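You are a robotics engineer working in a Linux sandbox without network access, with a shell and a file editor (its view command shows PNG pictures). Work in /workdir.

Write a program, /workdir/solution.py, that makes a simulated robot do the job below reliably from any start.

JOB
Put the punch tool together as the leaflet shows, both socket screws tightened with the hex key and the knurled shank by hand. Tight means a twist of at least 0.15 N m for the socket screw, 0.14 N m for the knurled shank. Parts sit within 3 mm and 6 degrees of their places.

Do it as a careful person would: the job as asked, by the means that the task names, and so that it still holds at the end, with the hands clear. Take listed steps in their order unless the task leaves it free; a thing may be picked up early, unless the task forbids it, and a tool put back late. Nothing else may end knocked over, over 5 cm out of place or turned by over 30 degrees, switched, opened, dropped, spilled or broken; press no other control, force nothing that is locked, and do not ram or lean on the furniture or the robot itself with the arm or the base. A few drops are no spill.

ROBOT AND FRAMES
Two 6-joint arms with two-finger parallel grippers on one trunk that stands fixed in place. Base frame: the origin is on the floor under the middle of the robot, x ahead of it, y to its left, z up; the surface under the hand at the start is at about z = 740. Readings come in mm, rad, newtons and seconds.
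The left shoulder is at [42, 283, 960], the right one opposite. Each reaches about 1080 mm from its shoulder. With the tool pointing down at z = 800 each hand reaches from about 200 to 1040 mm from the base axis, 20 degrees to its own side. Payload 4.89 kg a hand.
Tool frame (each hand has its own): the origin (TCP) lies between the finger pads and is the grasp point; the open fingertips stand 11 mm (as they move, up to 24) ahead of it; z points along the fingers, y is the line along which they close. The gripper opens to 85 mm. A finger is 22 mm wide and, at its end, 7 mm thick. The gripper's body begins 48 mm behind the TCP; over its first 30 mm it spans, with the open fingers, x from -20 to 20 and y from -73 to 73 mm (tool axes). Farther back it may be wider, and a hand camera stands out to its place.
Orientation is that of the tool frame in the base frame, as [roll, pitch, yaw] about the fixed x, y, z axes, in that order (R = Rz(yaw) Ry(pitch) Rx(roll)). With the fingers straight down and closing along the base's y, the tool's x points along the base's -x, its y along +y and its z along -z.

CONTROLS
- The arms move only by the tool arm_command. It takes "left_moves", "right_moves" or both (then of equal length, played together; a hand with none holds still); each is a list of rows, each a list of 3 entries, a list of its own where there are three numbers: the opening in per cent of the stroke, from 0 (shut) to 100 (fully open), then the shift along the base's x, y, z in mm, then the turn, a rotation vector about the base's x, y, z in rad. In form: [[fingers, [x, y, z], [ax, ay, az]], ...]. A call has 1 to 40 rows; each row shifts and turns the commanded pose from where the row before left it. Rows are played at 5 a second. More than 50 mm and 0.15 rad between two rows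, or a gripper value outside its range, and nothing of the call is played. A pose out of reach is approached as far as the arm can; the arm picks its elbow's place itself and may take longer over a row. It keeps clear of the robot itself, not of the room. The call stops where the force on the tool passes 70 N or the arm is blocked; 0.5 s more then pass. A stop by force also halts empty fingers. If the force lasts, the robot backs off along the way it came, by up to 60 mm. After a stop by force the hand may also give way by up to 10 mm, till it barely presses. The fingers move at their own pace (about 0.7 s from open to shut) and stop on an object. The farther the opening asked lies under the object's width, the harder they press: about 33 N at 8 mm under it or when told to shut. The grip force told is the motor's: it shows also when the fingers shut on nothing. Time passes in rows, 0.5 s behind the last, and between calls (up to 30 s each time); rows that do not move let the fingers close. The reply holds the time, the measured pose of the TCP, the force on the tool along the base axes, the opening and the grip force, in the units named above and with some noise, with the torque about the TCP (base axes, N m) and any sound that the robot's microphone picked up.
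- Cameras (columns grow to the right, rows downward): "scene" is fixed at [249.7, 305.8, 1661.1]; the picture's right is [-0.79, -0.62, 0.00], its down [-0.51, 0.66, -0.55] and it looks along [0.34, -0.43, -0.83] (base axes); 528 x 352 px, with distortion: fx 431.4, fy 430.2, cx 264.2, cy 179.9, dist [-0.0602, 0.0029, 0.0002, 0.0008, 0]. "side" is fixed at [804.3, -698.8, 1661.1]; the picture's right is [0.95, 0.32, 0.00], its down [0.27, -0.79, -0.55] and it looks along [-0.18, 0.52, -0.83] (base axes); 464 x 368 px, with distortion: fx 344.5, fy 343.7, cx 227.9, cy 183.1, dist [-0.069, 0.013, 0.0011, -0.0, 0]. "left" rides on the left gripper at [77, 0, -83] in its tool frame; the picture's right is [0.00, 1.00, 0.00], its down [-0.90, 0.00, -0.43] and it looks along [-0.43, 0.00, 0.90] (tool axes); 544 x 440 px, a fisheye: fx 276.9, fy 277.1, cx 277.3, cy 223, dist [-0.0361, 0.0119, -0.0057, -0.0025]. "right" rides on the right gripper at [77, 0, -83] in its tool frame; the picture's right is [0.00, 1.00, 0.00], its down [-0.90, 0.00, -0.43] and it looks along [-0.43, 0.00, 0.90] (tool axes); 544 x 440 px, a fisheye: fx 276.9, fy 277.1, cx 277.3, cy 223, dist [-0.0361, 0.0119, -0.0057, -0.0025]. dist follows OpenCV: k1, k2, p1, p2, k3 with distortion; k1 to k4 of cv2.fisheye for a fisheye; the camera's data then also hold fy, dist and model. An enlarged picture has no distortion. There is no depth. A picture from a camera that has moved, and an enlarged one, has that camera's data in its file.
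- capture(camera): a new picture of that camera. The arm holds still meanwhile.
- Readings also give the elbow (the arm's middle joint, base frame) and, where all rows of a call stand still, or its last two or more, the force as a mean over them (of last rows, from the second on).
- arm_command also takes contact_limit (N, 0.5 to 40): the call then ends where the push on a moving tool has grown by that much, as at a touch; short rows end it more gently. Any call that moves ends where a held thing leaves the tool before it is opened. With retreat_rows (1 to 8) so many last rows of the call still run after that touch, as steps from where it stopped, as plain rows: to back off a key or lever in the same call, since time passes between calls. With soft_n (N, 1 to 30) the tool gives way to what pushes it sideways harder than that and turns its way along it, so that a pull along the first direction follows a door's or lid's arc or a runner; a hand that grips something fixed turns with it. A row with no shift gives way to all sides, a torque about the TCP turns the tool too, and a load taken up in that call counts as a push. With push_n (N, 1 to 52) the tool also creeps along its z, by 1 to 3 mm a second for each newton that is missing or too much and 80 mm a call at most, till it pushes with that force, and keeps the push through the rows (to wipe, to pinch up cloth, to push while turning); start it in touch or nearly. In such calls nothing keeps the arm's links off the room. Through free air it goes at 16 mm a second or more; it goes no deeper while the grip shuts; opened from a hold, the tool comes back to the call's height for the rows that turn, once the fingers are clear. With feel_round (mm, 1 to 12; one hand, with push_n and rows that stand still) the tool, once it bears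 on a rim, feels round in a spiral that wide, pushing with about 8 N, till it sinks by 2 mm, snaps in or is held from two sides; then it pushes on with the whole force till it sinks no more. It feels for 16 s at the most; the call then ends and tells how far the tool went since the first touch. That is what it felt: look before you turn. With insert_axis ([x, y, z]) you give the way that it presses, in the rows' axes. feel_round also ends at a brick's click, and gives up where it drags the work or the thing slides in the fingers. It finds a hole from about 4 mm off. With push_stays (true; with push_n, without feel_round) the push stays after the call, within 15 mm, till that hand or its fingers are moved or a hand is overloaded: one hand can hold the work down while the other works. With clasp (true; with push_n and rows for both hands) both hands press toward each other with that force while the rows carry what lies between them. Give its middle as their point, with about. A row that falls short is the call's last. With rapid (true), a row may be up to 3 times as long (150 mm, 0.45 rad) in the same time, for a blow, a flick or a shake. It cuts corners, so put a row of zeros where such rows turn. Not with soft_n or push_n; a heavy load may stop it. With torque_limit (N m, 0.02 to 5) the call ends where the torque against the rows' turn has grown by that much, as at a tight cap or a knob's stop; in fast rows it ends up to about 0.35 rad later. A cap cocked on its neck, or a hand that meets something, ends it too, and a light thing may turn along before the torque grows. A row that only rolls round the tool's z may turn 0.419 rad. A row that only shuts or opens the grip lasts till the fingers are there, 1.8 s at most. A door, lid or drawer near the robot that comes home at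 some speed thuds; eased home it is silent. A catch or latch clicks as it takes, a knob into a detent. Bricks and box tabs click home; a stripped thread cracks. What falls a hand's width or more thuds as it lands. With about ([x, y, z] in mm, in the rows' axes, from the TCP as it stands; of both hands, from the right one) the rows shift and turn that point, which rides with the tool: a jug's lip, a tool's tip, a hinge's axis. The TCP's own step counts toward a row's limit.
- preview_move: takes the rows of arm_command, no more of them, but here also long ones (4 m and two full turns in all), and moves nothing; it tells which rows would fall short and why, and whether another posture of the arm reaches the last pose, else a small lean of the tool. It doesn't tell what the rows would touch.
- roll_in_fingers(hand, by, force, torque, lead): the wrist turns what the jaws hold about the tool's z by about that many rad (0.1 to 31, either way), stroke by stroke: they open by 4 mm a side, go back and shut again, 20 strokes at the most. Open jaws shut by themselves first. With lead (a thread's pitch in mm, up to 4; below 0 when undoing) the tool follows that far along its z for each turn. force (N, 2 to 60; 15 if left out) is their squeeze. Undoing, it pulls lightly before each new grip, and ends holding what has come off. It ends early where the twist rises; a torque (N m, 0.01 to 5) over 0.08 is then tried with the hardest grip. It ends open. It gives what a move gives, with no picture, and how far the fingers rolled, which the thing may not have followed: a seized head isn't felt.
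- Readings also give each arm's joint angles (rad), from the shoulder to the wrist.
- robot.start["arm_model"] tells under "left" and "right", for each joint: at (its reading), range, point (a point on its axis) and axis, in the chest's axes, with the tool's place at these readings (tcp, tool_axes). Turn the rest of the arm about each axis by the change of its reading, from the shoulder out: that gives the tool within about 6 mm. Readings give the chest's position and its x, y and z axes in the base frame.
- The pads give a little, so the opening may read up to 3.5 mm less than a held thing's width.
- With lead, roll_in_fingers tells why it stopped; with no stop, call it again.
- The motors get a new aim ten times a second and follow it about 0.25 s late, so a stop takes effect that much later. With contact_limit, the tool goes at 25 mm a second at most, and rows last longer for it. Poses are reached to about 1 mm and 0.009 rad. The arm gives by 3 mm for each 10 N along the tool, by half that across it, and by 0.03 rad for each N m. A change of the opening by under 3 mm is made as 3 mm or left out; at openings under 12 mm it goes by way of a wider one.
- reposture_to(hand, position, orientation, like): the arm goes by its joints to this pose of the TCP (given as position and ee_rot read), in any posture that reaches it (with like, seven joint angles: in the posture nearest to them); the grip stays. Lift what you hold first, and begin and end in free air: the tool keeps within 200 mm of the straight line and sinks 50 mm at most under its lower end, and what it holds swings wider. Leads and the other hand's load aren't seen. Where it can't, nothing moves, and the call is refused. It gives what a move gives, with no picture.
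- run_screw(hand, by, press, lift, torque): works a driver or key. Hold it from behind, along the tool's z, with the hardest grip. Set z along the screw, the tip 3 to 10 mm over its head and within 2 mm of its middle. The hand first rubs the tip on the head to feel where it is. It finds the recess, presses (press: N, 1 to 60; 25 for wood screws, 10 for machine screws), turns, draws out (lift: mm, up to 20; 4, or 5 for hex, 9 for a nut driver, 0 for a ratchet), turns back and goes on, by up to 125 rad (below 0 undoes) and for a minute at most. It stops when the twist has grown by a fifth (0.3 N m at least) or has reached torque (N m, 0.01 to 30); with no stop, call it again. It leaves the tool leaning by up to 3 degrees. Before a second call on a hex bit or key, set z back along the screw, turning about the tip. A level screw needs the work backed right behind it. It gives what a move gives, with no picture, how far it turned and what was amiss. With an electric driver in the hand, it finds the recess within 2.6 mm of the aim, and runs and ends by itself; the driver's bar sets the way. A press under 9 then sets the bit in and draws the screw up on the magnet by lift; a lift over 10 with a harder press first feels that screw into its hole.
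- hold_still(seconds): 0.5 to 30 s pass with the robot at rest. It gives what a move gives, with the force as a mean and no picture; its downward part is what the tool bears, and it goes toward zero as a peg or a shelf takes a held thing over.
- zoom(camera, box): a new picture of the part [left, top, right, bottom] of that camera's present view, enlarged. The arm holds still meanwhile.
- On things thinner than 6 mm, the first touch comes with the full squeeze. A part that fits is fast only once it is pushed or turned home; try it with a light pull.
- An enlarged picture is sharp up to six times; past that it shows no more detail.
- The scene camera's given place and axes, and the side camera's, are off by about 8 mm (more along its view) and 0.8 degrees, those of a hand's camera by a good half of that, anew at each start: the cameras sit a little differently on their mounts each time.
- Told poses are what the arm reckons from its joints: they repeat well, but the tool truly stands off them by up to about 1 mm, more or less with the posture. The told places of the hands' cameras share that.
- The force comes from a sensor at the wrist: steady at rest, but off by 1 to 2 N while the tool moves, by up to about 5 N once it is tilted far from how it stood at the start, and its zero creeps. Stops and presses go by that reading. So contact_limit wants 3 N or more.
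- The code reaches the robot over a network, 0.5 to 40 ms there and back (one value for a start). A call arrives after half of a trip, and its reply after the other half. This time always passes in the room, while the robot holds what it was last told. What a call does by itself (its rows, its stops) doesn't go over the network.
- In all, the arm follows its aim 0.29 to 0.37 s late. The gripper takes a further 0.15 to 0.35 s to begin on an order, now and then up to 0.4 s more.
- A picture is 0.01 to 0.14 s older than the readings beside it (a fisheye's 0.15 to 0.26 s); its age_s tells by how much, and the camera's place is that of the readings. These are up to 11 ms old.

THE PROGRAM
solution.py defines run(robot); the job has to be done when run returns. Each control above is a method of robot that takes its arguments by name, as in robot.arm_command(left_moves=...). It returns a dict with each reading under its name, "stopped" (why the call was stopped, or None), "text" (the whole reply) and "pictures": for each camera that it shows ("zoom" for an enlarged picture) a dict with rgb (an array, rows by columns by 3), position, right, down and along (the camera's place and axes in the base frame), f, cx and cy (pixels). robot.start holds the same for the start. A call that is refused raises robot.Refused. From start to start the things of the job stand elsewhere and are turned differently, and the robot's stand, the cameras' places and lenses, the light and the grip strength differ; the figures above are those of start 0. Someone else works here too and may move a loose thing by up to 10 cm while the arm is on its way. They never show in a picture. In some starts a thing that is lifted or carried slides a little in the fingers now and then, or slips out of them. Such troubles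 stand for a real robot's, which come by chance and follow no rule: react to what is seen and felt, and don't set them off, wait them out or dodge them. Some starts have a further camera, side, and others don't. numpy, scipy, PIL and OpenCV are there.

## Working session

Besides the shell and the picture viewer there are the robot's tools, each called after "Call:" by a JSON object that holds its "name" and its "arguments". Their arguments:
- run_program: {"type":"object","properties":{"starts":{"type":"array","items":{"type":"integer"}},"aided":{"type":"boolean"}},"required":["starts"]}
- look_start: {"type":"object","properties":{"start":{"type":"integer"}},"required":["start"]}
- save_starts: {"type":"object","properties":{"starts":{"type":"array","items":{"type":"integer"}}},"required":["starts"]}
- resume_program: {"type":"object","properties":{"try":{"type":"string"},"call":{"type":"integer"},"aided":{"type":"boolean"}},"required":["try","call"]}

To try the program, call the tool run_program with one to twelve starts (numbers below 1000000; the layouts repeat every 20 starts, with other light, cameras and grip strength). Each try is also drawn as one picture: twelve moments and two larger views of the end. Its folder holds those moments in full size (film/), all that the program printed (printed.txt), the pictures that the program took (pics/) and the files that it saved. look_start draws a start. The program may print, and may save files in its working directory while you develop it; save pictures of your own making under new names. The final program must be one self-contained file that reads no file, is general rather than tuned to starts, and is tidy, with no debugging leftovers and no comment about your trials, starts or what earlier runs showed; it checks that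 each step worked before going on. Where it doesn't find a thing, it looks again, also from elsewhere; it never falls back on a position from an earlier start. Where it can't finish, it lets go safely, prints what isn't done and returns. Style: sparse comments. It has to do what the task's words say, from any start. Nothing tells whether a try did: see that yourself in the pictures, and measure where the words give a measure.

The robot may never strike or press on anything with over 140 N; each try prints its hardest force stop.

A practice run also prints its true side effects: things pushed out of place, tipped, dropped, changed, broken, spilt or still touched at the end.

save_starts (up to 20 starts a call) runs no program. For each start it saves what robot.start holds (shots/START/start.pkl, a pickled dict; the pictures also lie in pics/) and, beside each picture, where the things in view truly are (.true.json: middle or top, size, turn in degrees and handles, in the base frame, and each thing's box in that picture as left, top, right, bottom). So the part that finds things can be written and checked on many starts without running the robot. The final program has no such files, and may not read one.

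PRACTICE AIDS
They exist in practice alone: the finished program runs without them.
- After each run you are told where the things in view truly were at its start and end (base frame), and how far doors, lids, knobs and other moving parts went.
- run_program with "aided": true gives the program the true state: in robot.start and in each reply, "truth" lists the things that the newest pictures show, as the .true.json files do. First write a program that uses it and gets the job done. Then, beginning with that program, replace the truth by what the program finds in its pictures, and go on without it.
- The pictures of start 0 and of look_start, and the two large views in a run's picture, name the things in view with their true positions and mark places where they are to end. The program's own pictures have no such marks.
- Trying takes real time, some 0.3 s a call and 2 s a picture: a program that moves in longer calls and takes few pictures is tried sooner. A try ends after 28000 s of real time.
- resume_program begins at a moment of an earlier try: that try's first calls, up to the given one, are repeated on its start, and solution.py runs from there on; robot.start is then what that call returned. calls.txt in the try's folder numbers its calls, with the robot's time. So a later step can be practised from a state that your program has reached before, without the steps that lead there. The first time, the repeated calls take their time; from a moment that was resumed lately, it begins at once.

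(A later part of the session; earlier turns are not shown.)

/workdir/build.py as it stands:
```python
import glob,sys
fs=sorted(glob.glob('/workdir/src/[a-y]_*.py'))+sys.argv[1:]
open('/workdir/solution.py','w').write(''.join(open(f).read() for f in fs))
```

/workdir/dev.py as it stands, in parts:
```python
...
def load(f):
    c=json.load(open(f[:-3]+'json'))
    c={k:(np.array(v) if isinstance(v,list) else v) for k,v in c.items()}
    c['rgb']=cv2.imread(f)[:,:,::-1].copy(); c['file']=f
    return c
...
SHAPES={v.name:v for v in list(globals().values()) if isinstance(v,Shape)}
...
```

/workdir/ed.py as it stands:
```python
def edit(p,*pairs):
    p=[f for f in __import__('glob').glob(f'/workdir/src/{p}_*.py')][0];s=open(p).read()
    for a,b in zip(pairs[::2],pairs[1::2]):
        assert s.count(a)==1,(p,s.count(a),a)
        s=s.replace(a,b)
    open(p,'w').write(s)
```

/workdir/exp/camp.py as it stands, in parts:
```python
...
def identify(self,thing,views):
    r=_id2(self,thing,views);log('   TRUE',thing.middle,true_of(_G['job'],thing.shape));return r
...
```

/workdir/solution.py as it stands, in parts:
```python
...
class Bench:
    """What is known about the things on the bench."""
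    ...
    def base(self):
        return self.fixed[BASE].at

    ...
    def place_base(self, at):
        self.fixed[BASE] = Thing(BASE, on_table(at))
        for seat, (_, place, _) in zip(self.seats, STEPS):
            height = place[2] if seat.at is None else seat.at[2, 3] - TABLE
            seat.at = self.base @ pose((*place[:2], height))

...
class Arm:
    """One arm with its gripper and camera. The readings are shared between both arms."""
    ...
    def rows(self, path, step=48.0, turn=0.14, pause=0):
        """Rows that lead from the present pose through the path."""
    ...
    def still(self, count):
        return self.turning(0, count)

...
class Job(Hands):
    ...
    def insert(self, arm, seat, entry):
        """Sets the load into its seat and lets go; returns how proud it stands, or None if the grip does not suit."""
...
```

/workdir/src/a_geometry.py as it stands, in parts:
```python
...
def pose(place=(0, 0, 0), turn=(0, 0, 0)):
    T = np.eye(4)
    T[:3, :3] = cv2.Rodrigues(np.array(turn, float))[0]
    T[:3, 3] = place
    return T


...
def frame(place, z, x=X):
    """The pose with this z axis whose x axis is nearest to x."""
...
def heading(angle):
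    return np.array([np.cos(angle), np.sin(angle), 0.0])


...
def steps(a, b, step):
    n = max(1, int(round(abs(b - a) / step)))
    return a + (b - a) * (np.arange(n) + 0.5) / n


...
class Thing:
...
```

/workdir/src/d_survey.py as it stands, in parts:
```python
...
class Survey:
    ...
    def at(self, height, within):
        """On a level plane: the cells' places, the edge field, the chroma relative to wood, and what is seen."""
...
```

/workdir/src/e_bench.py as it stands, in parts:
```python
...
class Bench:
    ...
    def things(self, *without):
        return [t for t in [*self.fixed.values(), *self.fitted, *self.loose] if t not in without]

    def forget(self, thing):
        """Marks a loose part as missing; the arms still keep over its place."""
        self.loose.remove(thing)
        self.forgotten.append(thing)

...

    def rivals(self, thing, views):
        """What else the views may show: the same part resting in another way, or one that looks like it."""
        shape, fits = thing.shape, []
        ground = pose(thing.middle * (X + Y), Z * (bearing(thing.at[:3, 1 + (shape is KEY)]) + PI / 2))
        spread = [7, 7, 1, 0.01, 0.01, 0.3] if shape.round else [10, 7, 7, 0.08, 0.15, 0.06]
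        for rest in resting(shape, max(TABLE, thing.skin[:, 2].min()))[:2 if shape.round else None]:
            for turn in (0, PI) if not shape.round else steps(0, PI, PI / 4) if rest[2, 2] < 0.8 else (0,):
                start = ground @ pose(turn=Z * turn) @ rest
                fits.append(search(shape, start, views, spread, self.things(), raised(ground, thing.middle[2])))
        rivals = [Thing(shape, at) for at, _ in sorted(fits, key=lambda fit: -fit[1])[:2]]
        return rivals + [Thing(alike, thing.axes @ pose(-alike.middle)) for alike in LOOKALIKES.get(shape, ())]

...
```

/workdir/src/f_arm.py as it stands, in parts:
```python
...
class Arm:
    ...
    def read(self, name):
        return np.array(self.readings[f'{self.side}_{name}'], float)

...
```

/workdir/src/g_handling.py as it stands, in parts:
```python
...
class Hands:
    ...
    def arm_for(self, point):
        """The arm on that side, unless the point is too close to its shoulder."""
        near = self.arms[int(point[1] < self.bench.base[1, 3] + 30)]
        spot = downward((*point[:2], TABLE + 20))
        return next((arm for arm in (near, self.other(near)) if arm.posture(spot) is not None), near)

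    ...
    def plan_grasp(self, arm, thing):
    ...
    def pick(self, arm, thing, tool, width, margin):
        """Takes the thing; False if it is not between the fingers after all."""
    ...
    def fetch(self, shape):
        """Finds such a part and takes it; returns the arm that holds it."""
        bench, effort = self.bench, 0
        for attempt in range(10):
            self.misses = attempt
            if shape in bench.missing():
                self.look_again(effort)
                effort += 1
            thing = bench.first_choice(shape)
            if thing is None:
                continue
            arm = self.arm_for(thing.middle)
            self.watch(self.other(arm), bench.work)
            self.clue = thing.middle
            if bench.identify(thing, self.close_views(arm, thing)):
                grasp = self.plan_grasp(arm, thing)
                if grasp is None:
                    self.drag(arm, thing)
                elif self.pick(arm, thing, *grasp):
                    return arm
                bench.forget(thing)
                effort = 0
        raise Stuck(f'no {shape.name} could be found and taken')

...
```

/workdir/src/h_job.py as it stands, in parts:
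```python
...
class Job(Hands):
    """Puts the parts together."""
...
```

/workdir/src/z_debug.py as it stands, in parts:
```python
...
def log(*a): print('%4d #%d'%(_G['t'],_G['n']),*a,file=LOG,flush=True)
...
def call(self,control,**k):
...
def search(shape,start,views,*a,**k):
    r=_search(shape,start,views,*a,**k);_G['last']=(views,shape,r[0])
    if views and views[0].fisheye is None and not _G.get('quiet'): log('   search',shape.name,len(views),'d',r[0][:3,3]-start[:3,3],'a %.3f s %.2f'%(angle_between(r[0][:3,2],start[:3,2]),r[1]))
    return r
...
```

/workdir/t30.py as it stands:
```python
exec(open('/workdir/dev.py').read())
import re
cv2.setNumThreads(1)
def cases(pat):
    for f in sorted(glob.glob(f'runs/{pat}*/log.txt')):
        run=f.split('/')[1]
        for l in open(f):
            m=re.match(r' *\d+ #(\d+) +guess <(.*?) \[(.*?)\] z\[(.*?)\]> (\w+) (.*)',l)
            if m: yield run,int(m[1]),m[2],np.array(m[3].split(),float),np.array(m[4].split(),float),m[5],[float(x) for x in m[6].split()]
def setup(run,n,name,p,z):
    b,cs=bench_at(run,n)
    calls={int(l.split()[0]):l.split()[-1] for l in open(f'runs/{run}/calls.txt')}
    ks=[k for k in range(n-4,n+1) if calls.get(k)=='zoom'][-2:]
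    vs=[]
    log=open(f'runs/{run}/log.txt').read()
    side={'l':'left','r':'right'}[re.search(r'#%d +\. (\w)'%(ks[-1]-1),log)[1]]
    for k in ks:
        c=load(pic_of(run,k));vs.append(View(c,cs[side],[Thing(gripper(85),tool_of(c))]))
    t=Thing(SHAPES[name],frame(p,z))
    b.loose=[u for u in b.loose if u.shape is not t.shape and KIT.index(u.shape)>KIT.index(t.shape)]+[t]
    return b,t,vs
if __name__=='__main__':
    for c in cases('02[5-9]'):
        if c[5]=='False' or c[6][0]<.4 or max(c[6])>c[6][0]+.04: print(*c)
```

```bash
cd /workdir && grep -n 'shank' runs/029_start150/log.txt | cut -c1-260 | sed 's/<[a-j,l-z][^>]*>//g' | head -30
```

```text
39:  85 #46 spotted  <knurled shank [ 950.3 -301.6  762.1] z[ 0.903  0.127 -0.411]> missing []
973:1447 #717 >fit <knurled shank [550.  -99.2 845. ] z[0. 0. 1.]> 7
974:1447 #717    guess <knurled shank [ 950.3 -301.6  762.1] z[ 0.903  0.127 -0.411]> False 0.00
975:1447 #717 examine <knurled shank [ 950.3 -301.6  762.1] z[ 0.903  0.127 -0.411]> 0.00
991:1484 #743 spotted <knurled shank [ 950.2 -301.6  761.9] z[ 0.927  0.102 -0.36 ]> missing []
994:1495 #744    guess <knurled shank [ 950.2 -301.6  761.9] z[ 0.927  0.102 -0.36 ]> False 0.00
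995:1495 #744 examine <knurled shank [ 950.2 -301.6  761.9] z[ 0.927  0.102 -0.36 ]> 0.00
1009:1528 #768 spotted <knurled shank [ 489.7 -515.   753.9] z[0.653 0.757 0.   ]> missing []
1014:1545 #773    guess <knurled shank [ 489.7 -515.   753.9] z[0.653 0.757 0.   ]> True 0.45 0.44 0.44
1015:1545 #773 examine <knurled shank [ 490.6 -514.5  753.8] z[ 0.639  0.769 -0.017]> 0.45
1016:1545 #773 plan_grasp right <knurled shank [ 490.6 -514.5  753.8] z[ 0.639  0.769 -0.017]> = ([ 511.9 -488.9  766.6] z[-0.466 -0.561 -0.684], 27, 14)
1021:1557 #778    search knurled shank 1 d [-0.4 -0.3 -0.3] a 0.015 s 0.52
1024:1560 #780 pick right <knurled shank [ 490.6 -514.5  753.8] z[ 0.639  0.769 -0.017]> [ 511.9 -488.9  766.6] z[-0.466 -0.561 -0.684] 27 14 = True
1028:1565 #783    search knurled shank 2 d [ 0.4  1.9 -1.4] a 0.008 s 0.51
1029:1565 #783 gauge <knurled shank [13.8  1.5 35.3] z[-0.691 -0.004 -0.723]>
1037:1572 #787 >screw_on <knurled shank [550.  -99.2 845. ] z[0. 0. 1.]>
1066:1697 #808 FINAL shank [ -7.9  -0.  101.8] z[-0.005  0.004  1.   ] 0.47 knurl 56/11 base [558.  -99.2 740. ] cpu 186
```

View /workdir/runs/029_start150/film.png

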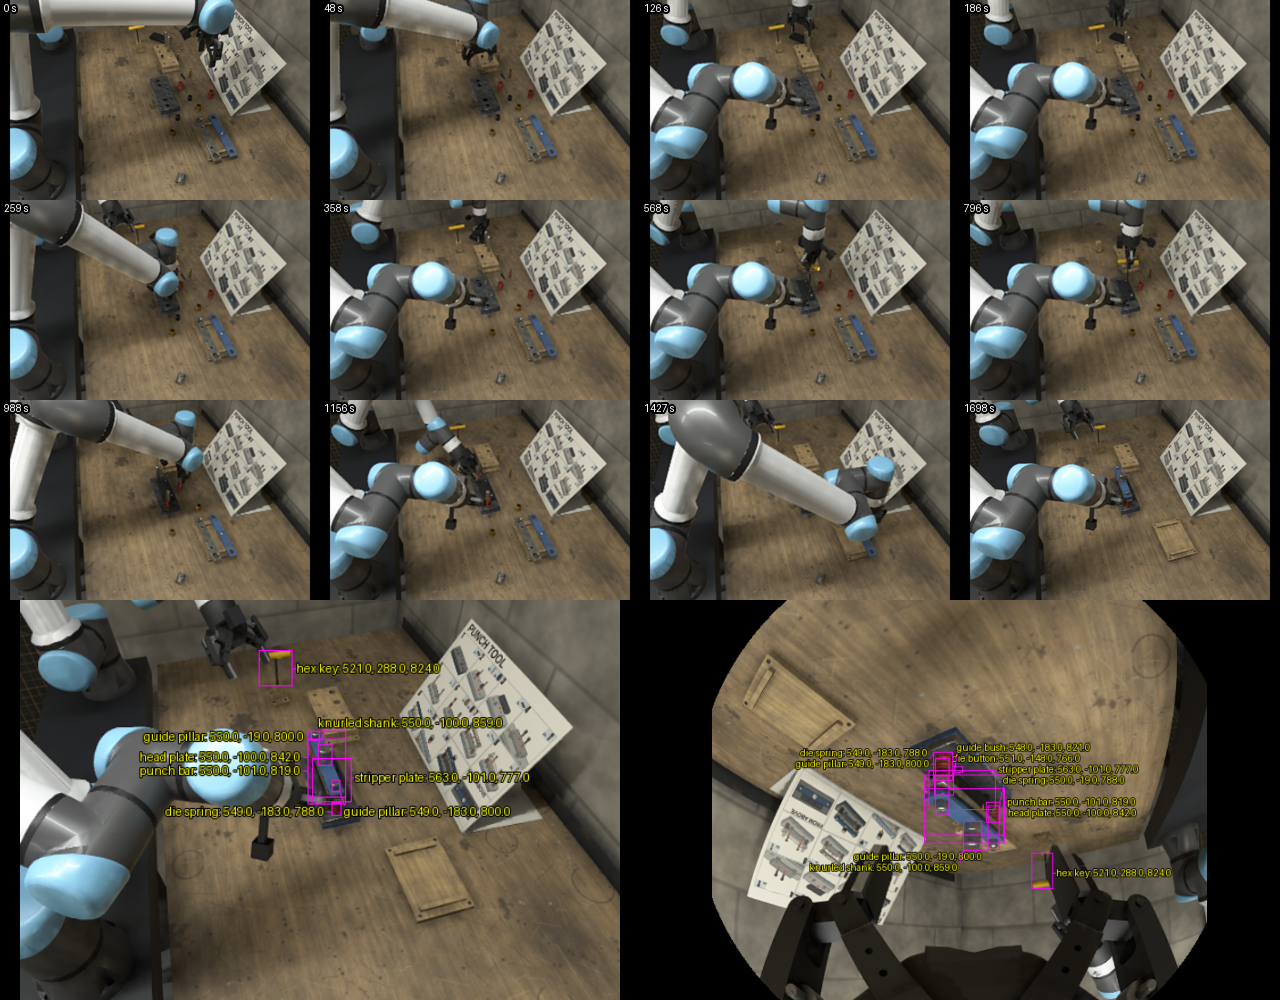

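```bash
cd /workdir && cat > t31.py <<'E'
exec(open('/workdir/t30.py').read().split("if __name__")[0])
def tumbled(b,thing,views,N,sp,ang):
    fits=[]
    for k,up in enumerate(steps(-1,1,2/N)):
        axes=frame(thing.middle,np.sqrt(1-up*up)*heading(2.4*k)+up*Z)
        fits.append(search(thing.shape,axes@pose(-thing.shape.middle),views,[sp,sp,sp,ang,ang,0.01],b.things(),axes))
    return sorted(fits,key=lambda f:-f[1])
for c in cases('029_start154'):
    if c[5]=='False':
        b,t,vs=setup(*c[:5]);b.forget(t)
        for N,sp,ang in ((14,6,.3),(24,6,.2)):
            t0=time.time();f=tumbled(b,t,vs,N,sp,ang)
            print(c[1],N,'%.1fs'%(time.time()-t0),np.round([s for _,s in f[:6]],2),Thing(t.shape,f[0][0]).middle,f[0][0][:3,2])
E
python3 t31.py
```

```text
558 14 5.0s [0.63 0.62 0.62 0.62 0.62 0.33] [ 658.73 -382.54  755.71] [-0.7  -0.16 -0.69]
558 24 8.1s [0.62 0.62 0.62 0.38 0.35 0.35] [ 658.73 -382.53  755.7 ] [-0.71 -0.16 -0.69]
595 14 5.0s [0.63 0.63 0.63 0.63 0.39 0.36] [ 658.83 -382.54  755.5 ] [-0.7  -0.16 -0.69]
595 24 8.1s [0.63 0.63 0.63 0.37 0.36 0.36] [ 658.84 -382.54  755.49] [-0.7  -0.16 -0.69]
632 14 5.2s [0.63 0.46 0.41 0.4  0.4  0.39] [ 658.81 -382.7   755.4 ] [-0.7  -0.16 -0.69]
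632 24 8.4s [0.63 0.63 0.4  0.4  0.38 0.38] [ 658.81 -382.7   755.39] [-0.7  -0.16 -0.69]
669 14 5.3s [0.62 0.62 0.62 0.62 0.62 0.37] [ 658.81 -382.56  755.71] [-0.71 -0.16 -0.69]
669 24 8.4s [0.62 0.62 0.62 0.62 0.4  0.37] [ 658.8  -382.57  755.74] [-0.71 -0.16 -0.69]
802 14 5.0s [0.31 0.31 0.3  0.29 0.29 0.27] [ 734.66 -456.71  767.8 ] [-0.02  0.93  0.36]
802 24 8.1s [0.35 0.32 0.32 0.32 0.31 0.3 ] [ 765.64 -468.51  763.79] [ 0.   -0.97 -0.23]
871 14 4.8s [0.28 0.27 0.27 0.27 0.27 0.27] [568.03 311.87 757.53] [-0.01 -0.93  0.37]
871 24 7.7s [0.36 0.29 0.27 0.27 0.27 0.27] [567.45 309.14 748.39] [-0.   -0.94  0.33]
```

```bash
cd /workdir && PYTHONPATH=. python3 - <<'E'
from ed import edit
edit('e','''    def rivals(self, thing, views):
''','''    def aslant(self, thing, views):
        """Fits of a round part that may lean on something, from starts that point in all directions."""
        for k, up in enumerate(steps(-1, 1, 0.1)):
            axes = frame(thing.middle, np.sqrt(1 - up * up) * heading(2.4 * k) + up * Z)
            start = axes @ pose(-thing.shape.middle)
            yield search(thing.shape, start, views, [6, 6, 6, 0.25, 0.25, 0.01], self.things(), axes)

    def rivals(self, thing, views):
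''','''        rivals = [Thing(shape, at) for at, _ in sorted(fits''','''        if shape.round and max(score for _, score in fits) < 0.5:
            fits += [(at, score) for at, score in self.aslant(thing, views) if score > 0.42]
        rivals = [Thing(shape, at) for at, _ in sorted(fits''')
edit('g','for attempt in range(10):\n            self.misses = attempt','for attempt in range(14):\n            self.misses = attempt')
E
cat > t32.py <<'E'
exec(open('/workdir/t30.py').read().split("if __name__")[0])
class R:
    start=pickle.load(open('shots/15/start.pkl','rb'))
for c in cases('02[89]'):
    if SHAPES[c[2]].round and len(c[6])>1 and (c[5]=='False' or c[6][0]<.45):
        b,t,vs=setup(*c[:5]);t0=time.time()
        r=b.identify(t,vs);j=Job(R());j.bench=b
        g=r and j.plan_grasp(j.arm_for(t.middle),t)
        print(c[0],c[1],c[2],c[5],c[6],'->',r,t.shape.name,t.middle,t.at[:3,2],'%.1fs'%(time.time()-t0),g and (g[0][:3,2],g[1:]))
E
python3 t32.py | cut -c1-220; cat exp/camp.py exp/plan.py C.sh
```

```text
028_start120 721 knurled shank True [0.44, 0.42, 0.44] -> True knurled shank [ 440.   -164.72  753.74] [ 0.15  0.99 -0.01] 9.5s (array([-0.11, -0.72, -0.69]), (27, 14))
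028_start120 747 knurled shank True [0.43, 0.43, 0.43] -> True knurled shank [ 429.   -246.47  753.36] [ 0.27 -0.96  0.  ] 9.9s (array([-0.19,  0.69, -0.7 ]), (27, 14))
028_start122 707 knurled shank True [0.44, 0.44, 0.44] -> True knurled shank [ 523.93 -336.49  754.03] [0.89 0.45 0.02] 9.7s (array([-0.63, -0.31, -0.71]), (27, 14))
028_start126 674 knurled shank True [0.42, 0.42, 0.42] -> True knurled shank [ 466.66 -406.95  754.23] [0.99 0.12 0.02] 9.6s (array([-0.7 , -0.08, -0.71]), (27, 14))
028_start129 633 knurled shank True [0.4, 0.4, 0.4] -> True knurled shank [ 390.48 -374.72  752.84] [-0.91 -0.41 -0.  ] 9.6s (array([ 0.,  0., -1.]), (27, 14))
028_start129 650 knurled shank True [0.43, 0.43, 0.43] -> True knurled shank [ 492.14 -373.16  752.92] [-0.24 -0.97  0.01] 9.2s (array([ 0.17,  0.69, -0.7 ]), (27, 14))
028_start133 51 dowel pin False [0.36, 0.25, 0.35, 0.6] -> False socket screw [714.7  240.42 772.21] [ 0.   -0.01  1.  ] 6.2s False
028_start133 930 knurled shank True [0.41, 0.41, 0.41] -> True knurled shank [ 436.45 -138.73  753.18] [-0.93  0.37  0.  ] 9.3s (array([ 0.67, -0.27, -0.7 ]), (27, 14))
028_start134 483 guide pillar False [0.29, 0.3, 0.28] -> False guide pillar [ 572.18 -108.32  774.71] [-0.04 -0.99  0.1 ] 9.7s False
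028_start134 579 guide pillar False [0.1, 0.53, 0.53] -> False guide pillar [714.19 237.52 808.69] [-0.03 -0.03  1.  ] 2.4s False
028_start134 772 round punch False [0.05, 0.06, 0.06] -> False round punch [ 579.39 -397.01  763.32] [ 0.02 -0.01  1.  ] 8.6s False
028_start134 925 knurled shank True [0.44, 0.44, 0.44] -> True knurled shank [ 398.34 -266.83  752.91] [-0.96  0.27 -0.  ] 9.7s (array([ 0., -0., -1.]), (27, 14))
028_start138 708 knurled shank True [0.4, 0.4, 0.4] -> True knurled shank [ 379.01 -527.28  752.97] [-0.96 -0.28 -0.01] 9.9s (array([ 0.01,  0.  , -1.  ]), (27, 14))
028_start138 726 knurled shank True [0.42, 0.42, 0.42] -> True knurled shank [ 497.45 -526.62  753.22] [-0.71 -0.71  0.  ] 9.2s (array([ 0.51,  0.51, -0.7 ]), (27, 14))
028_start139 691 knurled shank True [0.23, 0.42, 0.43] -> True knurled shank [ 510.66 -345.4   753.5 ] [ 0.5  -0.86  0.  ] 8.4s (array([-0.36,  0.62, -0.7 ]), (27, 14))
029_start141 681 knurled shank True [0.41, 0.41, 0.41] -> True knurled shank [ 486.86 -216.16  753.98] [-0.7  -0.71  0.02] 8.5s (array([ 0.5 ,  0.5 , -0.71]), (27, 14))
029_start145 697 knurled shank True [0.43, 0.43, 0.43] -> True knurled shank [ 505.8  -356.92  753.84] [-0.7  -0.72  0.01] 9.8s (array([ 0.5 ,  0.51, -0.7 ]), (27, 14))
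029_start153 670 knurled shank True [0.41, 0.41, 0.41] -> True knurled shank [ 438.17 -139.43  753.59] [-0.93  0.37 -0.01] 9.6s (array([ 0.67, -0.27, -0.69]), (27, 14))
029_start154 558 guide bush False [0.22, 0.34, 0.34] -> True guide bush [ 658.72 -382.54  755.71] [-0.71 -0.16 -0.69] 11.1s (array([ 0.08,  0.02, -1.  ]), (22, 14))
029_start154 595 guide bush False [0.24, 0.39, 0.36] -> True guide bush [ 658.83 -382.54  755.5 ] [-0.7  -0.16 -0.69] 11.4s (array([ 0.08,  0.02, -1.  ]), (22, 14))
029_start154 632 guide bush False [0.24, 0.37, 0.34] -> True guide bush [ 658.81 -382.7   755.4 ] [-0.7  -0.16 -0.69] 11.9s (array([ 0.08,  0.02, -1.  ]), (22, 14))
029_start154 669 guide bush False [0.24, 0.32, 0.31] -> True guide bush [ 658.81 -382.56  755.71] [-0.71 -0.16 -0.69] 11.5s (array([ 0.08,  0.02, -1.  ]), (22, 14))
029_start154 802 guide bush False [0.24, 0.27, 0.26] -> False guide bush [ 763.22 -459.52  776.48] [-0.92 -0.   -0.39] 10.8s False
029_start154 871 guide bush False [0.27, 0.27, 0.28] -> False guide bush [568.03 311.39 759.42] [ 0.02  0.99 -0.12] 10.7s False
029_start157 518 die spring False [0.03, 0.07, 0.09] -> False die spring [641.36 -48.48 760.14] [-0.01  0.02  1.  ] 9.3s False
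029_start157 725 knurled shank True [0.4, 0.4, 0.4] -> True knurled shank [ 379.59 -249.18  753.42] [-0.88 -0.48 -0.01] 9.4s (array([ 0.,  0., -1.]), (27, 14))
029_start159 710 knurled shank True [0.29, 0.45, 0.46] -> True knurled shank [ 510.98 -345.49  753.61] [ 0.52 -0.86 -0.  ] 9.8s (array([-0.37,  0.62, -0.69]), (27, 14))

def true_of(job,shape):
    ts=[t for t in job.arms[0].readings.get('truth',[]) if t['name']==shape.name]
    return [(t['centre'],t['yaw'],t['tilt']) for t in ts]
def good_grip(job,shape):
    def attempt(_):
        arm=job.take(shape)
        if arm.held.at[2,2]<(-0.5 if shape.round else -0.95) and not (shape is KEY and askew(arm.held.at)): return True
        job.put_away(arm)
    job.patience=6
    job.persist(attempt,8,'no good grip')
    return job.take(shape)
def drop(job,arm,rng,tilt):
    for _ in range(30):
        T=turned_about(arm.place,tilt*rng.uniform(.3,1)*heading(rng.uniform(0,7)))@arm.tool
        low=min(apply(T@arm.held.at,arm.held.shape.skin)[:,2].min(),apply(T,gripper(85).skin)[:,2].min()-50)
        T=raised(T,TABLE+rng.uniform(45,80)-low)
        if job.reaches(arm,T) and job.bench.room(T,85)>1.5 and job.bench.gap(apply(T@arm.held.at,arm.held.shape.skin))>8: break
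    else: T=raised(arm.tool,50)
    try: job.travel(arm,T)
    except Dropped: pass
    shape=arm.held and arm.held.shape
    arm.held=None;job.clue=arm.place;arm.grip(85);arm.shift(40*Z,step=10,rest=10)
def flip(job,shape,roll=0):
    t=job.bench.first_choice(shape);arm=job.arm_for(t.middle)
    job.watch(job.other(arm),job.bench.work)
    job.bench.identify(t,job.close_views(arm,t))
    real=t.at;fake=real@turned_about(shape.solids[0].at[:3,3],PI*Y)
    t.at=fake;g=job.plan_grasp(arm,t);t.at=real
    if not job.pick(arm,t,*g): return
    arm.held.at=arm.held.at@inv(real)@fake
    job.hand_over(arm,job.other(arm));arm=job.other(arm)
    tool=job.plan_setting_down(arm);P=tool@arm.held.at;tool=turned_about(P[:3,3],roll*P[:3,1])@tool;job.travel(arm,raised(tool,40));arm.move(raised(tool,-20),step=4,contact_limit=4)
    job.clue=arm.place;job.release(arm)
def edge(job,shape):
    flip(job,shape,0.5);job.bench.loose=[t for t in job.bench.loose if t.shape is not shape]
    arm=job.take(shape);spot=next(job.bench.free_spots(arm.place))
    tool=downward(spot+Z*arm.held.skin[:,2].max(),0.5);job.travel(arm,raised(tool,25));arm.move(raised(tool,-10),step=4,contact_limit=4)
    job.clue=arm.place;job.release(arm)
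def lean(job,shape,rng):
    arm=good_grip(job,shape);b=job.bench
    p=apply(b.base,(-48,rng.uniform(-60,60),0)) if shape in (STRIPPER,KEY) else apply(b.fixed[TRESTLE].at,(rng.uniform(-70,-40),rng.uniform(-60,60),0))
    job.travel(arm,downward(p+Z*(65+arm.held.skin[:,2].max()),bearing(-arm.tool[:3,0])+rng.uniform(-.5,.5)))
    arm.held=None;job.clue=arm.place;arm.grip(85);arm.shift(40*Z,step=10,rest=10)
def run(robot):
    job=Job(robot);job.look_around()
    rng=np.random.default_rng(int(abs(robot.start['left_position'][0])*10))
    for k,(how,shape) in enumerate(PLAN):
        try:
            log('CYCLE',k,how,shape.name)
            if how=='flip': flip(job,shape)
            elif how=='aslant': flip(job,shape,0.5)
            elif how=='edge': edge(job,shape)
            elif how=='lean': lean(job,shape,rng)
            else: drop(job,good_grip(job,shape),rng,how)
            n=_G['n'];arm=good_grip(job,shape);arm.picture()
            log('RESULT',k,how,shape.name,'ok after',_G['n']-n,true_of(job,shape))
            if k+1==len(PLAN) or PLAN[k+1][1] is not shape or PLAN[k+1][0] in ('flip','aslant','edge'): job.put_away(arm)
        except (Trouble,Stuck) as e:
            log('RESULT',k,how,shape.name,'FAILED',e,true_of(job,shape))
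            for a in job.arms:
                if a.held: a.held=None;a.grip(85)
        except Exception:
            log('CRASH',traceback.format_exc());return
_id2=Bench.identify
def identify(self,thing,views):
    r=_id2(self,thing,views);log('   TRUE',thing.middle,true_of(_G['job'],thing.shape));return r
Bench.identify=identify
_la=Job.look_again
def look_again(self,effort):
    if effort>2: raise Stuck('not found')
    _la(self,effort)
Job.look_again=look_again
PLAN=[('aslant',HEAD),('edge',HEAD),('lean',HEAD),('lean',BAR),('lean',STRIPPER),('lean',KEY)]
# C.sh run [width]: outline of a drop campaign
grep -e CYCLE -e RESULT -e CRASH -e ' examine' -e TRUE -e '>drag' -e 'hand_over' -e '>recover' -e '>look_again' -e ' pick .*False' -e 'plan_grasp.*None' -e TEXT -e '>set_down' -e ' insert' -e ' gauge' runs/$1/log.txt | sed "s/  */ /g; s/\[ /[/g; s/ \]/]/g; s/^ *[0-9]* //; s/'//g; s/ plate//g; s/punch bar/bar/g; s/hex key/key/g" | cut -c1-${2:-120}
```

```bash
cd /workdir && cat > t33.py <<'E'
import glob,re,numpy as np
for f in sorted(glob.glob('runs/02[2-489]_*/log.txt')):
    L=open(f).read().split('\n');pick=None
    for i,l in enumerate(L):
        m=re.search(r'#(\d+) plan_grasp \w+ <(.*?) \[(.*?)\]',l)
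        if m: pick=(int(m[1]),m[2],np.array(m[3].split(),float))
        if 'held thing left' in l and ' . ' in l:
            m=re.search(r'#(\d+) +\. (\w) \w+ (\d+) .*?\[(.*?)\].*row (\d+)',l)
            p=np.array(m[4].split(),float)
            nxt=[x for x in L[i:] if ' pick ' in x and pick[1] in x]
            q=nxt and re.search(r'#(\d+).*?<.*?\[(.*?)\] z\[(.*?)\]',nxt[0])
            print(f[5:17],pick[1][-8:],'call+',int(m[1])-pick[0],'row',m[5],'/',m[3],'moved %.0f'%np.linalg.norm((p-pick[2])[:2]),'z %.0f'%p[2],q and 'found %.0f away after %d calls zz %s'%(np.linalg.norm((np.array(q[2].split(),float)-p)[:2]),int(q[1])-int(m[1]),q[3].split()[2]))
E
python3 t33.py
```

```text
022_start61/ et screw call+ 5 row 5 / 5 moved 0 z 831 found 1 away after 20 calls zz 1.
022_start62/ nd punch call+ 7 row 4 / 18 moved 1 z 936 found 3 away after 14 calls zz 1.
022_start70/ er plate call+ 6 row 5 / 30 moved 1 z 931 found 40 away after 19 calls zz 1.
023_start80/ nd punch call+ 5 row 5 / 5 moved 0 z 832 found 5 away after 19 calls zz 0.079
023_start92/ et screw call+ 6 row 5 / 26 moved 19 z 848 found 25 away after 20 calls zz 0.156
023_start92/ e pillar call+ 6 row 8 / 20 moved 140 z 918 found 85 away after 19 calls zz 1.
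023_start95/ e button call+ 6 row 6 / 10 moved 155 z 847 found 95 away after 27 calls zz 1.
024_start101 e button call+ 6 row 5 / 5 moved 0 z 805 found 3 away after 21 calls zz 1.
024_start101 nd punch call+ 7 row 5 / 5 moved 1 z 832 found 2 away after 23 calls zz 1.
024_start101 ed shank call+ 8 row 5 / 5 moved 24 z 792 found 34 away after 23 calls zz 0.02
024_start107 ide bush call+ 7 row 5 / 18 moved 4 z 908 found 3 away after 18 calls zz 1.
024_start107 nd punch call+ 8 row 7 / 14 moved 92 z 936 found 85 away after 22 calls zz 0.073
024_start107 nd punch call+ 8 row 5 / 24 moved 61 z 929 found 51 away after 22 calls zz 0.072
024_start109 et screw call+ 7 row 5 / 12 moved 100 z 859 found 104 away after 22 calls zz 0.144
024_start109 e pillar call+ 6 row 5 / 5 moved 1 z 888 found 1 away after 21 calls zz 1.
024_start109 ad plate call+ 8 row 9 / 29 moved 73 z 890 found 38 away after 22 calls zz 1.
024_start109 ad plate call+ 8 row 5 / 24 moved 30 z 891 found 34 away after 22 calls zz 1.
024_start110 nd punch call+ 8 row 4 / 14 moved 0 z 937 found 148 away after 23 calls zz 1.
024_start111 et screw call+ 7 row 4 / 18 moved 50 z 855 found 52 away after 21 calls zz 0.153
024_start111 ide bush call+ 8 row 5 / 12 moved 25 z 902 found 55 away after 22 calls zz -0.098
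024_start111 nd punch call+ 7 row 5 / 5 moved 1 z 831 found 0 away after 23 calls zz 1.
028_start120 ed shank call+ 10 row 4 / 21 moved 33 z 912 found 81 away after 24 calls zz 0.001
028_start134 e pillar call+ 7 row 11 / 19 moved 248 z 917 found 296 away after 59 calls zz 1.
028_start134 nd punch call+ 7 row 5 / 5 moved 1 z 832 found 3 away after 46 calls zz 1.
028_start134 nd punch call+ 7 row 5 / 5 moved 1 z 827 found 2 away after 23 calls zz 1.
028_start136 er plate call+ 7 row 4 / 27 moved 16 z 831 found 8 away after 22 calls zz 1.
028_start138 nd punch call+ 7 row 5 / 5 moved 1 z 830 found 1 away after 23 calls zz 1.
029_start143 hex key call+ 136 row 10 / 15 moved 71 z 933 found 273 away after 46 calls zz 0.047
029_start143 ide bush call+ 8 row 6 / 15 moved 46 z 904 found 47 away after 22 calls zz 1.
029_start143 ide bush call+ 8 row 6 / 15 moved 57 z 903 found 58 away after 22 calls zz 1.
029_start150 e spring call+ 8 row 9 / 12 moved 110 z 917 found 79 away after 48 calls zz 0.002
029_start152 e spring call+ 8 row 1 / 13 moved 0 z 822 found 345 away after 24 calls zz 1.
029_start154 ide bush call+ 8 row 5 / 16 moved 37 z 903 []
```

```bash
cd /workdir && cat runs/023_start95/printed.txt | head; grep -v '    \.' runs/023_start95/log.txt | cut -c1-200 | sed -n 1,70p; grep -l follow_base runs/02[4-9]*/log.txt
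```

```text
Trying again: the die button slipped out of the fingers.
Stopped: the socket screws do not get tight. Not done: socket screw, guide pillar, guide pillar, die spring, die spring, guide bush, guide bush, punch bar, round punch, round punch, head plate, knurled shank.
   4 #4 >park right
   8 #5 park = None
  24 #13 calibrate left [ 562.8 -151.1  739.9] z[0.    0.001 1.   ] = [ 557.4 -148.4  740.1] z[0. 0. 1.]
  24 #13 >park left
  29 #14 park = None
  45 #22 calibrate right [ 557.4 -148.4  740.1] z[0. 0. 1.] = [ 557.6 -149.4  740.1] z[0. 0. 1.]
  80 #46 spotted <socket screw [654.7 -28.3 743.4] z[ 0.379 -0.915  0.14 ]> <knurled shank [ 531.5 -370.8  754.4] z[-0.914  0.406 -0.007]> missing []
  80 #46 >fit <dowel pin [ 577.6 -196.9  754. ] z[0. 0. 1.]> 14
 120 #51    search dowel pin 2 d [ 2.8  1.3 -0.5] a 0.029 s 0.64
 120 #51 examine <dowel pin [615.1 190.9 754.1] z[0.004 0.003 1.   ]> 0.64
 120 #51 plan_grasp left <dowel pin [615.1 190.9 754.1] z[0.004 0.003 1.   ]> = ([615.3 191.  802.3] z[-0.004 -0.003 -1.   ], 8, 14)
 130 #55    search dowel pin 1 d [ 0.3  0.2 -0. ] a 0.008 s 0.53
 134 #58 pick left <dowel pin [615.1 190.9 754.1] z[0.004 0.003 1.   ]> [615.3 191.  802.3] z[-0.004 -0.003 -1.   ] 8 14 = True
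 138 #61    anchor [0.9 0.1] 0.61
 138 #61    anchor [0.8 0.7] 0.57
 138 #61    search dowel pin 2 d [-0.1  0.6 -0. ] a 0.021 s 0.51
 138 #61 gauge <dowel pin [ 0.1  0.5 49. ] z[ 0.006  0.02  -1.   ]>
 149 #68 lower left [ 577.3 -198.4  809. ] z[ 0.008  0.014 -1.   ] 0.00 = 6.02
 152 #70 insert left [ 577.6 -196.9  754. ] z[0. 0. 1.] 14 = 6.02
 160 #75 press left <dowel pin [ 577.6 -196.9  754. ] z[0. 0. 1.]> 6.02 = 0.65
 160 #75 fit = None
 160 #75 >fit <dowel pin [ 577.4 -100.9  754. ] z[0. 0. 1.]> 14
 169 #80    search dowel pin 2 d [ 2.   2.5 -0.7] a 0.031 s 0.66
 169 #80 examine <dowel pin [615.1 140.8 754. ] z[0.004 0.001 1.   ]> 0.66
 169 #80 plan_grasp left <dowel pin [615.1 140.8 754. ] z[0.004 0.001 1.   ]> = ([615.3 140.9 802.2] z[-0.004 -0.001 -1.   ], 8, 14)
 179 #84    search dowel pin 1 d [-0.1  0.5  0. ] a 0.008 s 0.56
 183 #87 pick left <dowel pin [615.1 140.8 754. ] z[0.004 0.001 1.   ]> [615.3 140.9 802.2] z[-0.004 -0.001 -1.   ] 8 14 = True
 186 #90    anchor [0.7 0.8] 0.61
 186 #90    anchor [1.3 0.8] 0.54
 186 #90    search dowel pin 2 d [ 0.4  0.9 -0.4] a 0.025 s 0.45
 186 #90 gauge <dowel pin [ 0.6  1.  49.1] z[ 0.021  0.013 -1.   ]>
 197 #97 lower left [ 578.5 -103.6  808.9] z[-0.008  0.019 -1.   ] 0.00 = 5.85
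 199 #99 insert left [ 577.4 -100.9  754. ] z[0. 0. 1.] 14 = 5.85
 210 #105 press left <dowel pin [ 577.4 -100.9  754. ] z[0. 0. 1.]> 5.85 = -0.55
 210 #105 fit = None
 210 #105 >fit <die button [ 549.6 -197.   754. ] z[0. 0. 1.]> 14
 223 #111    search die button 2 d [0.1 0.6 0.8] a 0.002 s 0.66
 223 #111 examine <die button [ 505.7 -447.7  740.4] z[-0.002 -0.002  1.   ]> 0.66
 223 #111 plan_grasp right <die button [ 505.7 -447.7  740.4] z[-0.002 -0.002  1.   ]> = ([ 505.7 -447.7  779.8] z[ 0.002  0.002 -1.   ], 20, 14)
 229 #114    search die button 1 d [ 0.1 -0.1 -0.2] a 0.006 s 0.68
 232 #116 pick right <die button [ 505.7 -447.7  740.4] z[-0.002 -0.002  1.   ]> [ 505.7 -447.7  779.8] z[ 0.002  0.002 -1.   ] 20 14 = True
 236 #119    anchor [-0.1 -0.1] 0.56
 236 #119    anchor [-0.2  0. ] 0.44
 236 #119    search die button 2 d [ 0.1 -0.5 -2. ] a 0.023 s 0.62
 236 #119 gauge <die button [-0.2 -0.5 42.1] z[-0.023  0.002 -1.   ]>
 247 #126 lower right [ 548.6 -197.2  799.9] z[ 0.025  0.013 -1.   ] 0.00 = 3.79
 250 #128 insert right [ 549.6 -197.   754. ] z[0. 0. 1.] 14 = 3.79
 259 #133 press right <die button [ 549.6 -197.   754. ] z[0. 0. 1.]> 3.79 = -0.26
 259 #133 fit = None
 259 #133 >fit <die button [ 549.4 -101.   754. ] z[0. 0. 1.]> 14
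 267 #138    search die button 2 d [ 0.4 -0.   0.4] a 0.029 s 0.63
 267 #138 examine <die button [ 704.6 -208.1  740.5] z[-0.    -0.003  1.   ]> 0.63
 267 #138 plan_grasp right <die button [ 704.6 -208.1  740.5] z[-0.    -0.003  1.   ]> = ([ 704.6 -208.2  779.9] z[ 0.     0.003 -1.   ], 20, 14)
 274 #141    search die button 1 d [ 0.4  0.3 -0.1] a 0.004 s 0.67
 277 #143 pick right <die button [ 704.6 -208.1  740.5] z[-0.    -0.003  1.   ]> [ 704.6 -208.2  779.9] z[ 0.     0.003 -1.   ] 20 14 = True
 279 #144 !insert the die button slipped out of the fingers
 279 #144 >recover the die button slipped out of the fingers
 284 #146 recover = None
 284 #146 >park right
 288 #147 park = None
 295 #151 fell_into left <die button [ 549.4 -101.   754. ] z[0. 0. 1.]> 14 = False
 295 #151 >look_again 0
 295 #151 >park left
 301 #152 park = None
 319 #160 spotted <die button [ 655.6 -174.6  738.8] z[-0.    -0.006  1.   ]> missing []
 319 #160 look_again = None
 331 #165    search die button 2 d [-0.6  0.4  1.6] a 0.002 s 0.66
 331 #165 examine <die button [ 655.  -174.2  740.4] z[-0.001 -0.004  1.   ]> 0.66
 331 #165 plan_grasp right <die button [ 655.  -174.2  740.4] z[-0.001 -0.004  1.   ]> = ([ 654.9 -174.3  779.9] z[ 0.001  0.004 -1.   ], 20, 14)
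 340 #168    search die button 1 d [ 0.2 -0.2 -0.3] a 0.005 s 0.66
```

View /workdir/runs/023_start95/film.png

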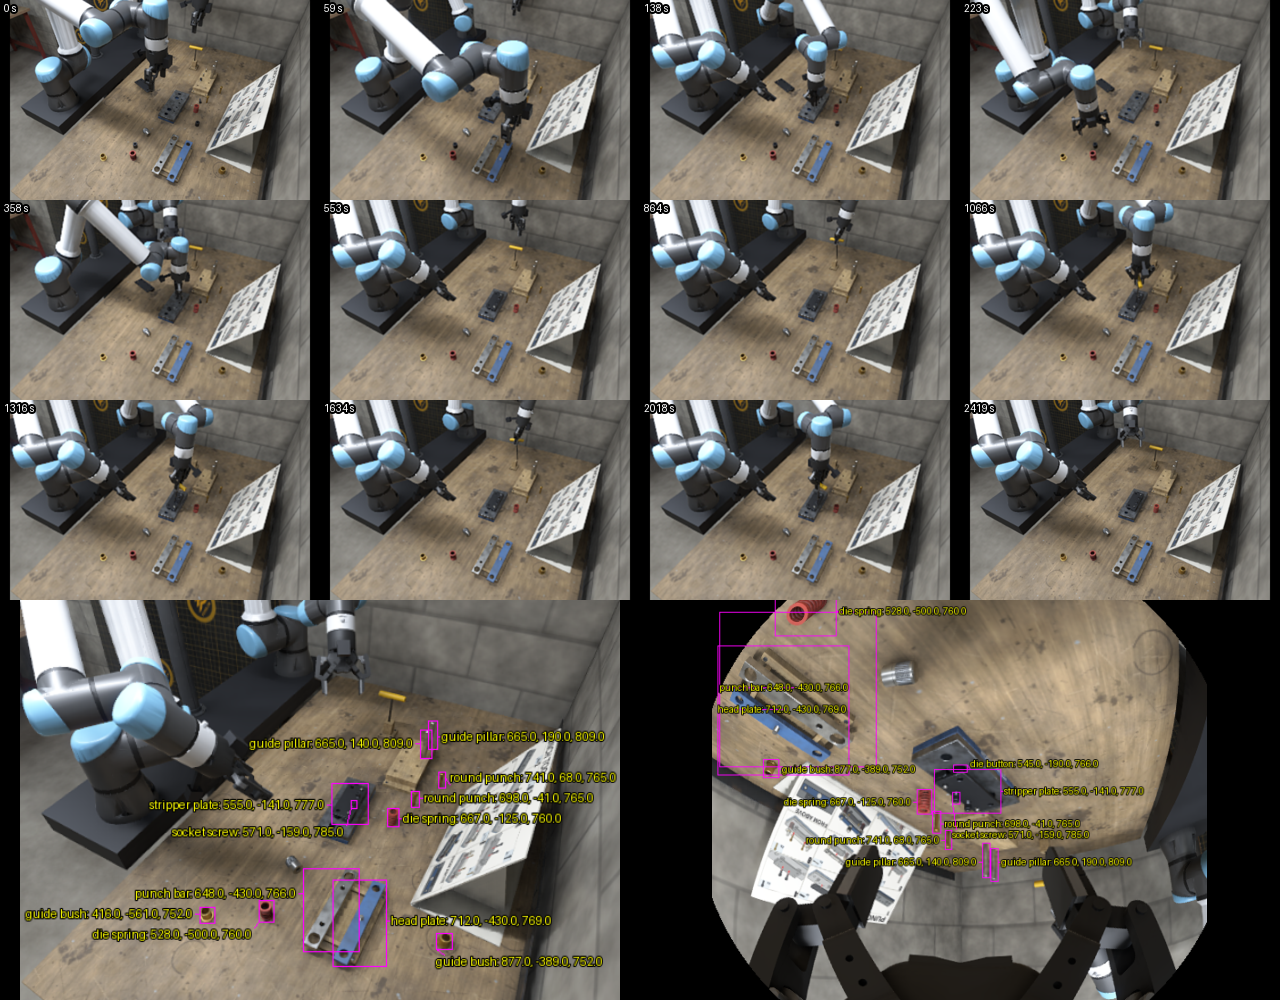

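```bash
cd /workdir && cat > exp/inject.py <<'E'

# practice harness: lets go of parts in mid-carry and falsifies the believed base pose
_I={'armed':False,'done':set(),'step':0}
def true_of(job,shape):
    return [(t['centre'],t['tilt']) for t in job.arms[0].readings.get('truth',[]) if t['name']==shape.name]
_init3=Job.__init__
def init3(self,robot):
    _init3(self,robot);self.patience=60
    _I['rng']=r=np.random.default_rng(int(abs(robot.start['left_position'][0])*1000+robot.start['pictures']['left']['f']*100))
    _I['shifts']=set(r.choice(19,SHIFTS,replace=False).tolist())
Job.__init__=init3
for _n in ('fit','tighten'):
    def _mk(f):
        def g(self,*a):
            _I['step']+=1;n=_G['n'];f(self,*a)
            log('STEP',_I['step'],_G['n']-n)
        return g
    setattr(Job,_n,_mk(getattr(Job,_n)))
_pick3=Job.pick
def pick3(self,*a):
    ok=_pick3(self,*a);r=_I['rng']
    if ok and _I['step'] not in _I['done']:
        _I['done'].add(_I['step']);_I['armed']=r.random()<DROP
        if _I['step']-1 in _I['shifts']:
            d=r.choice([5,10,25,50])*heading(r.uniform(0,7));a=r.normal()*0.004*norm(d)
            log('INJECT shift',d,'%.2f'%a,'was',self.bench.base[:3,3]);self.bench.place_base(self.bench.base@pose(d,Z*a));_I['armed']=False
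    return ok
Job.pick=pick3
_play3=Arm.play
def play3(self,rows,**k):
    if self.held and _I['armed'] and not k and len(rows)>8:
        _I['armed']=False;n=int(_I['rng'].integers(1,max(2,min(11,len(rows)-6))))
        wide=min(100,(self.opening+10)/0.85);name=self.held.shape.name
        self.call('arm_command',**{self.side+'_moves':rows[:n]+[[wide,*x[1:]] for x in rows[n:n+2]]})
        log('INJECT drop',name,n,len(rows),self.place)
        _play3(self,self.still(1))
        log('INJECT still held')
        return 'injected'
    return _play3(self,rows,**k)
Arm.play=play3
_id3=Bench.identify
def identify3(self,thing,views):
    r=_id3(self,thing,views);log('   TRUE',thing.middle,true_of(_G['job'],thing.shape));return r
Bench.identify=identify3
DROP,SHIFTS=0.45,1
E
python3 build.py src/z_debug.py exp/inject.py && cd /tmp/x && python3 -c "
import sys; sys.path.insert(0,'/workdir')
import solution"
```

```text
(no output)
```

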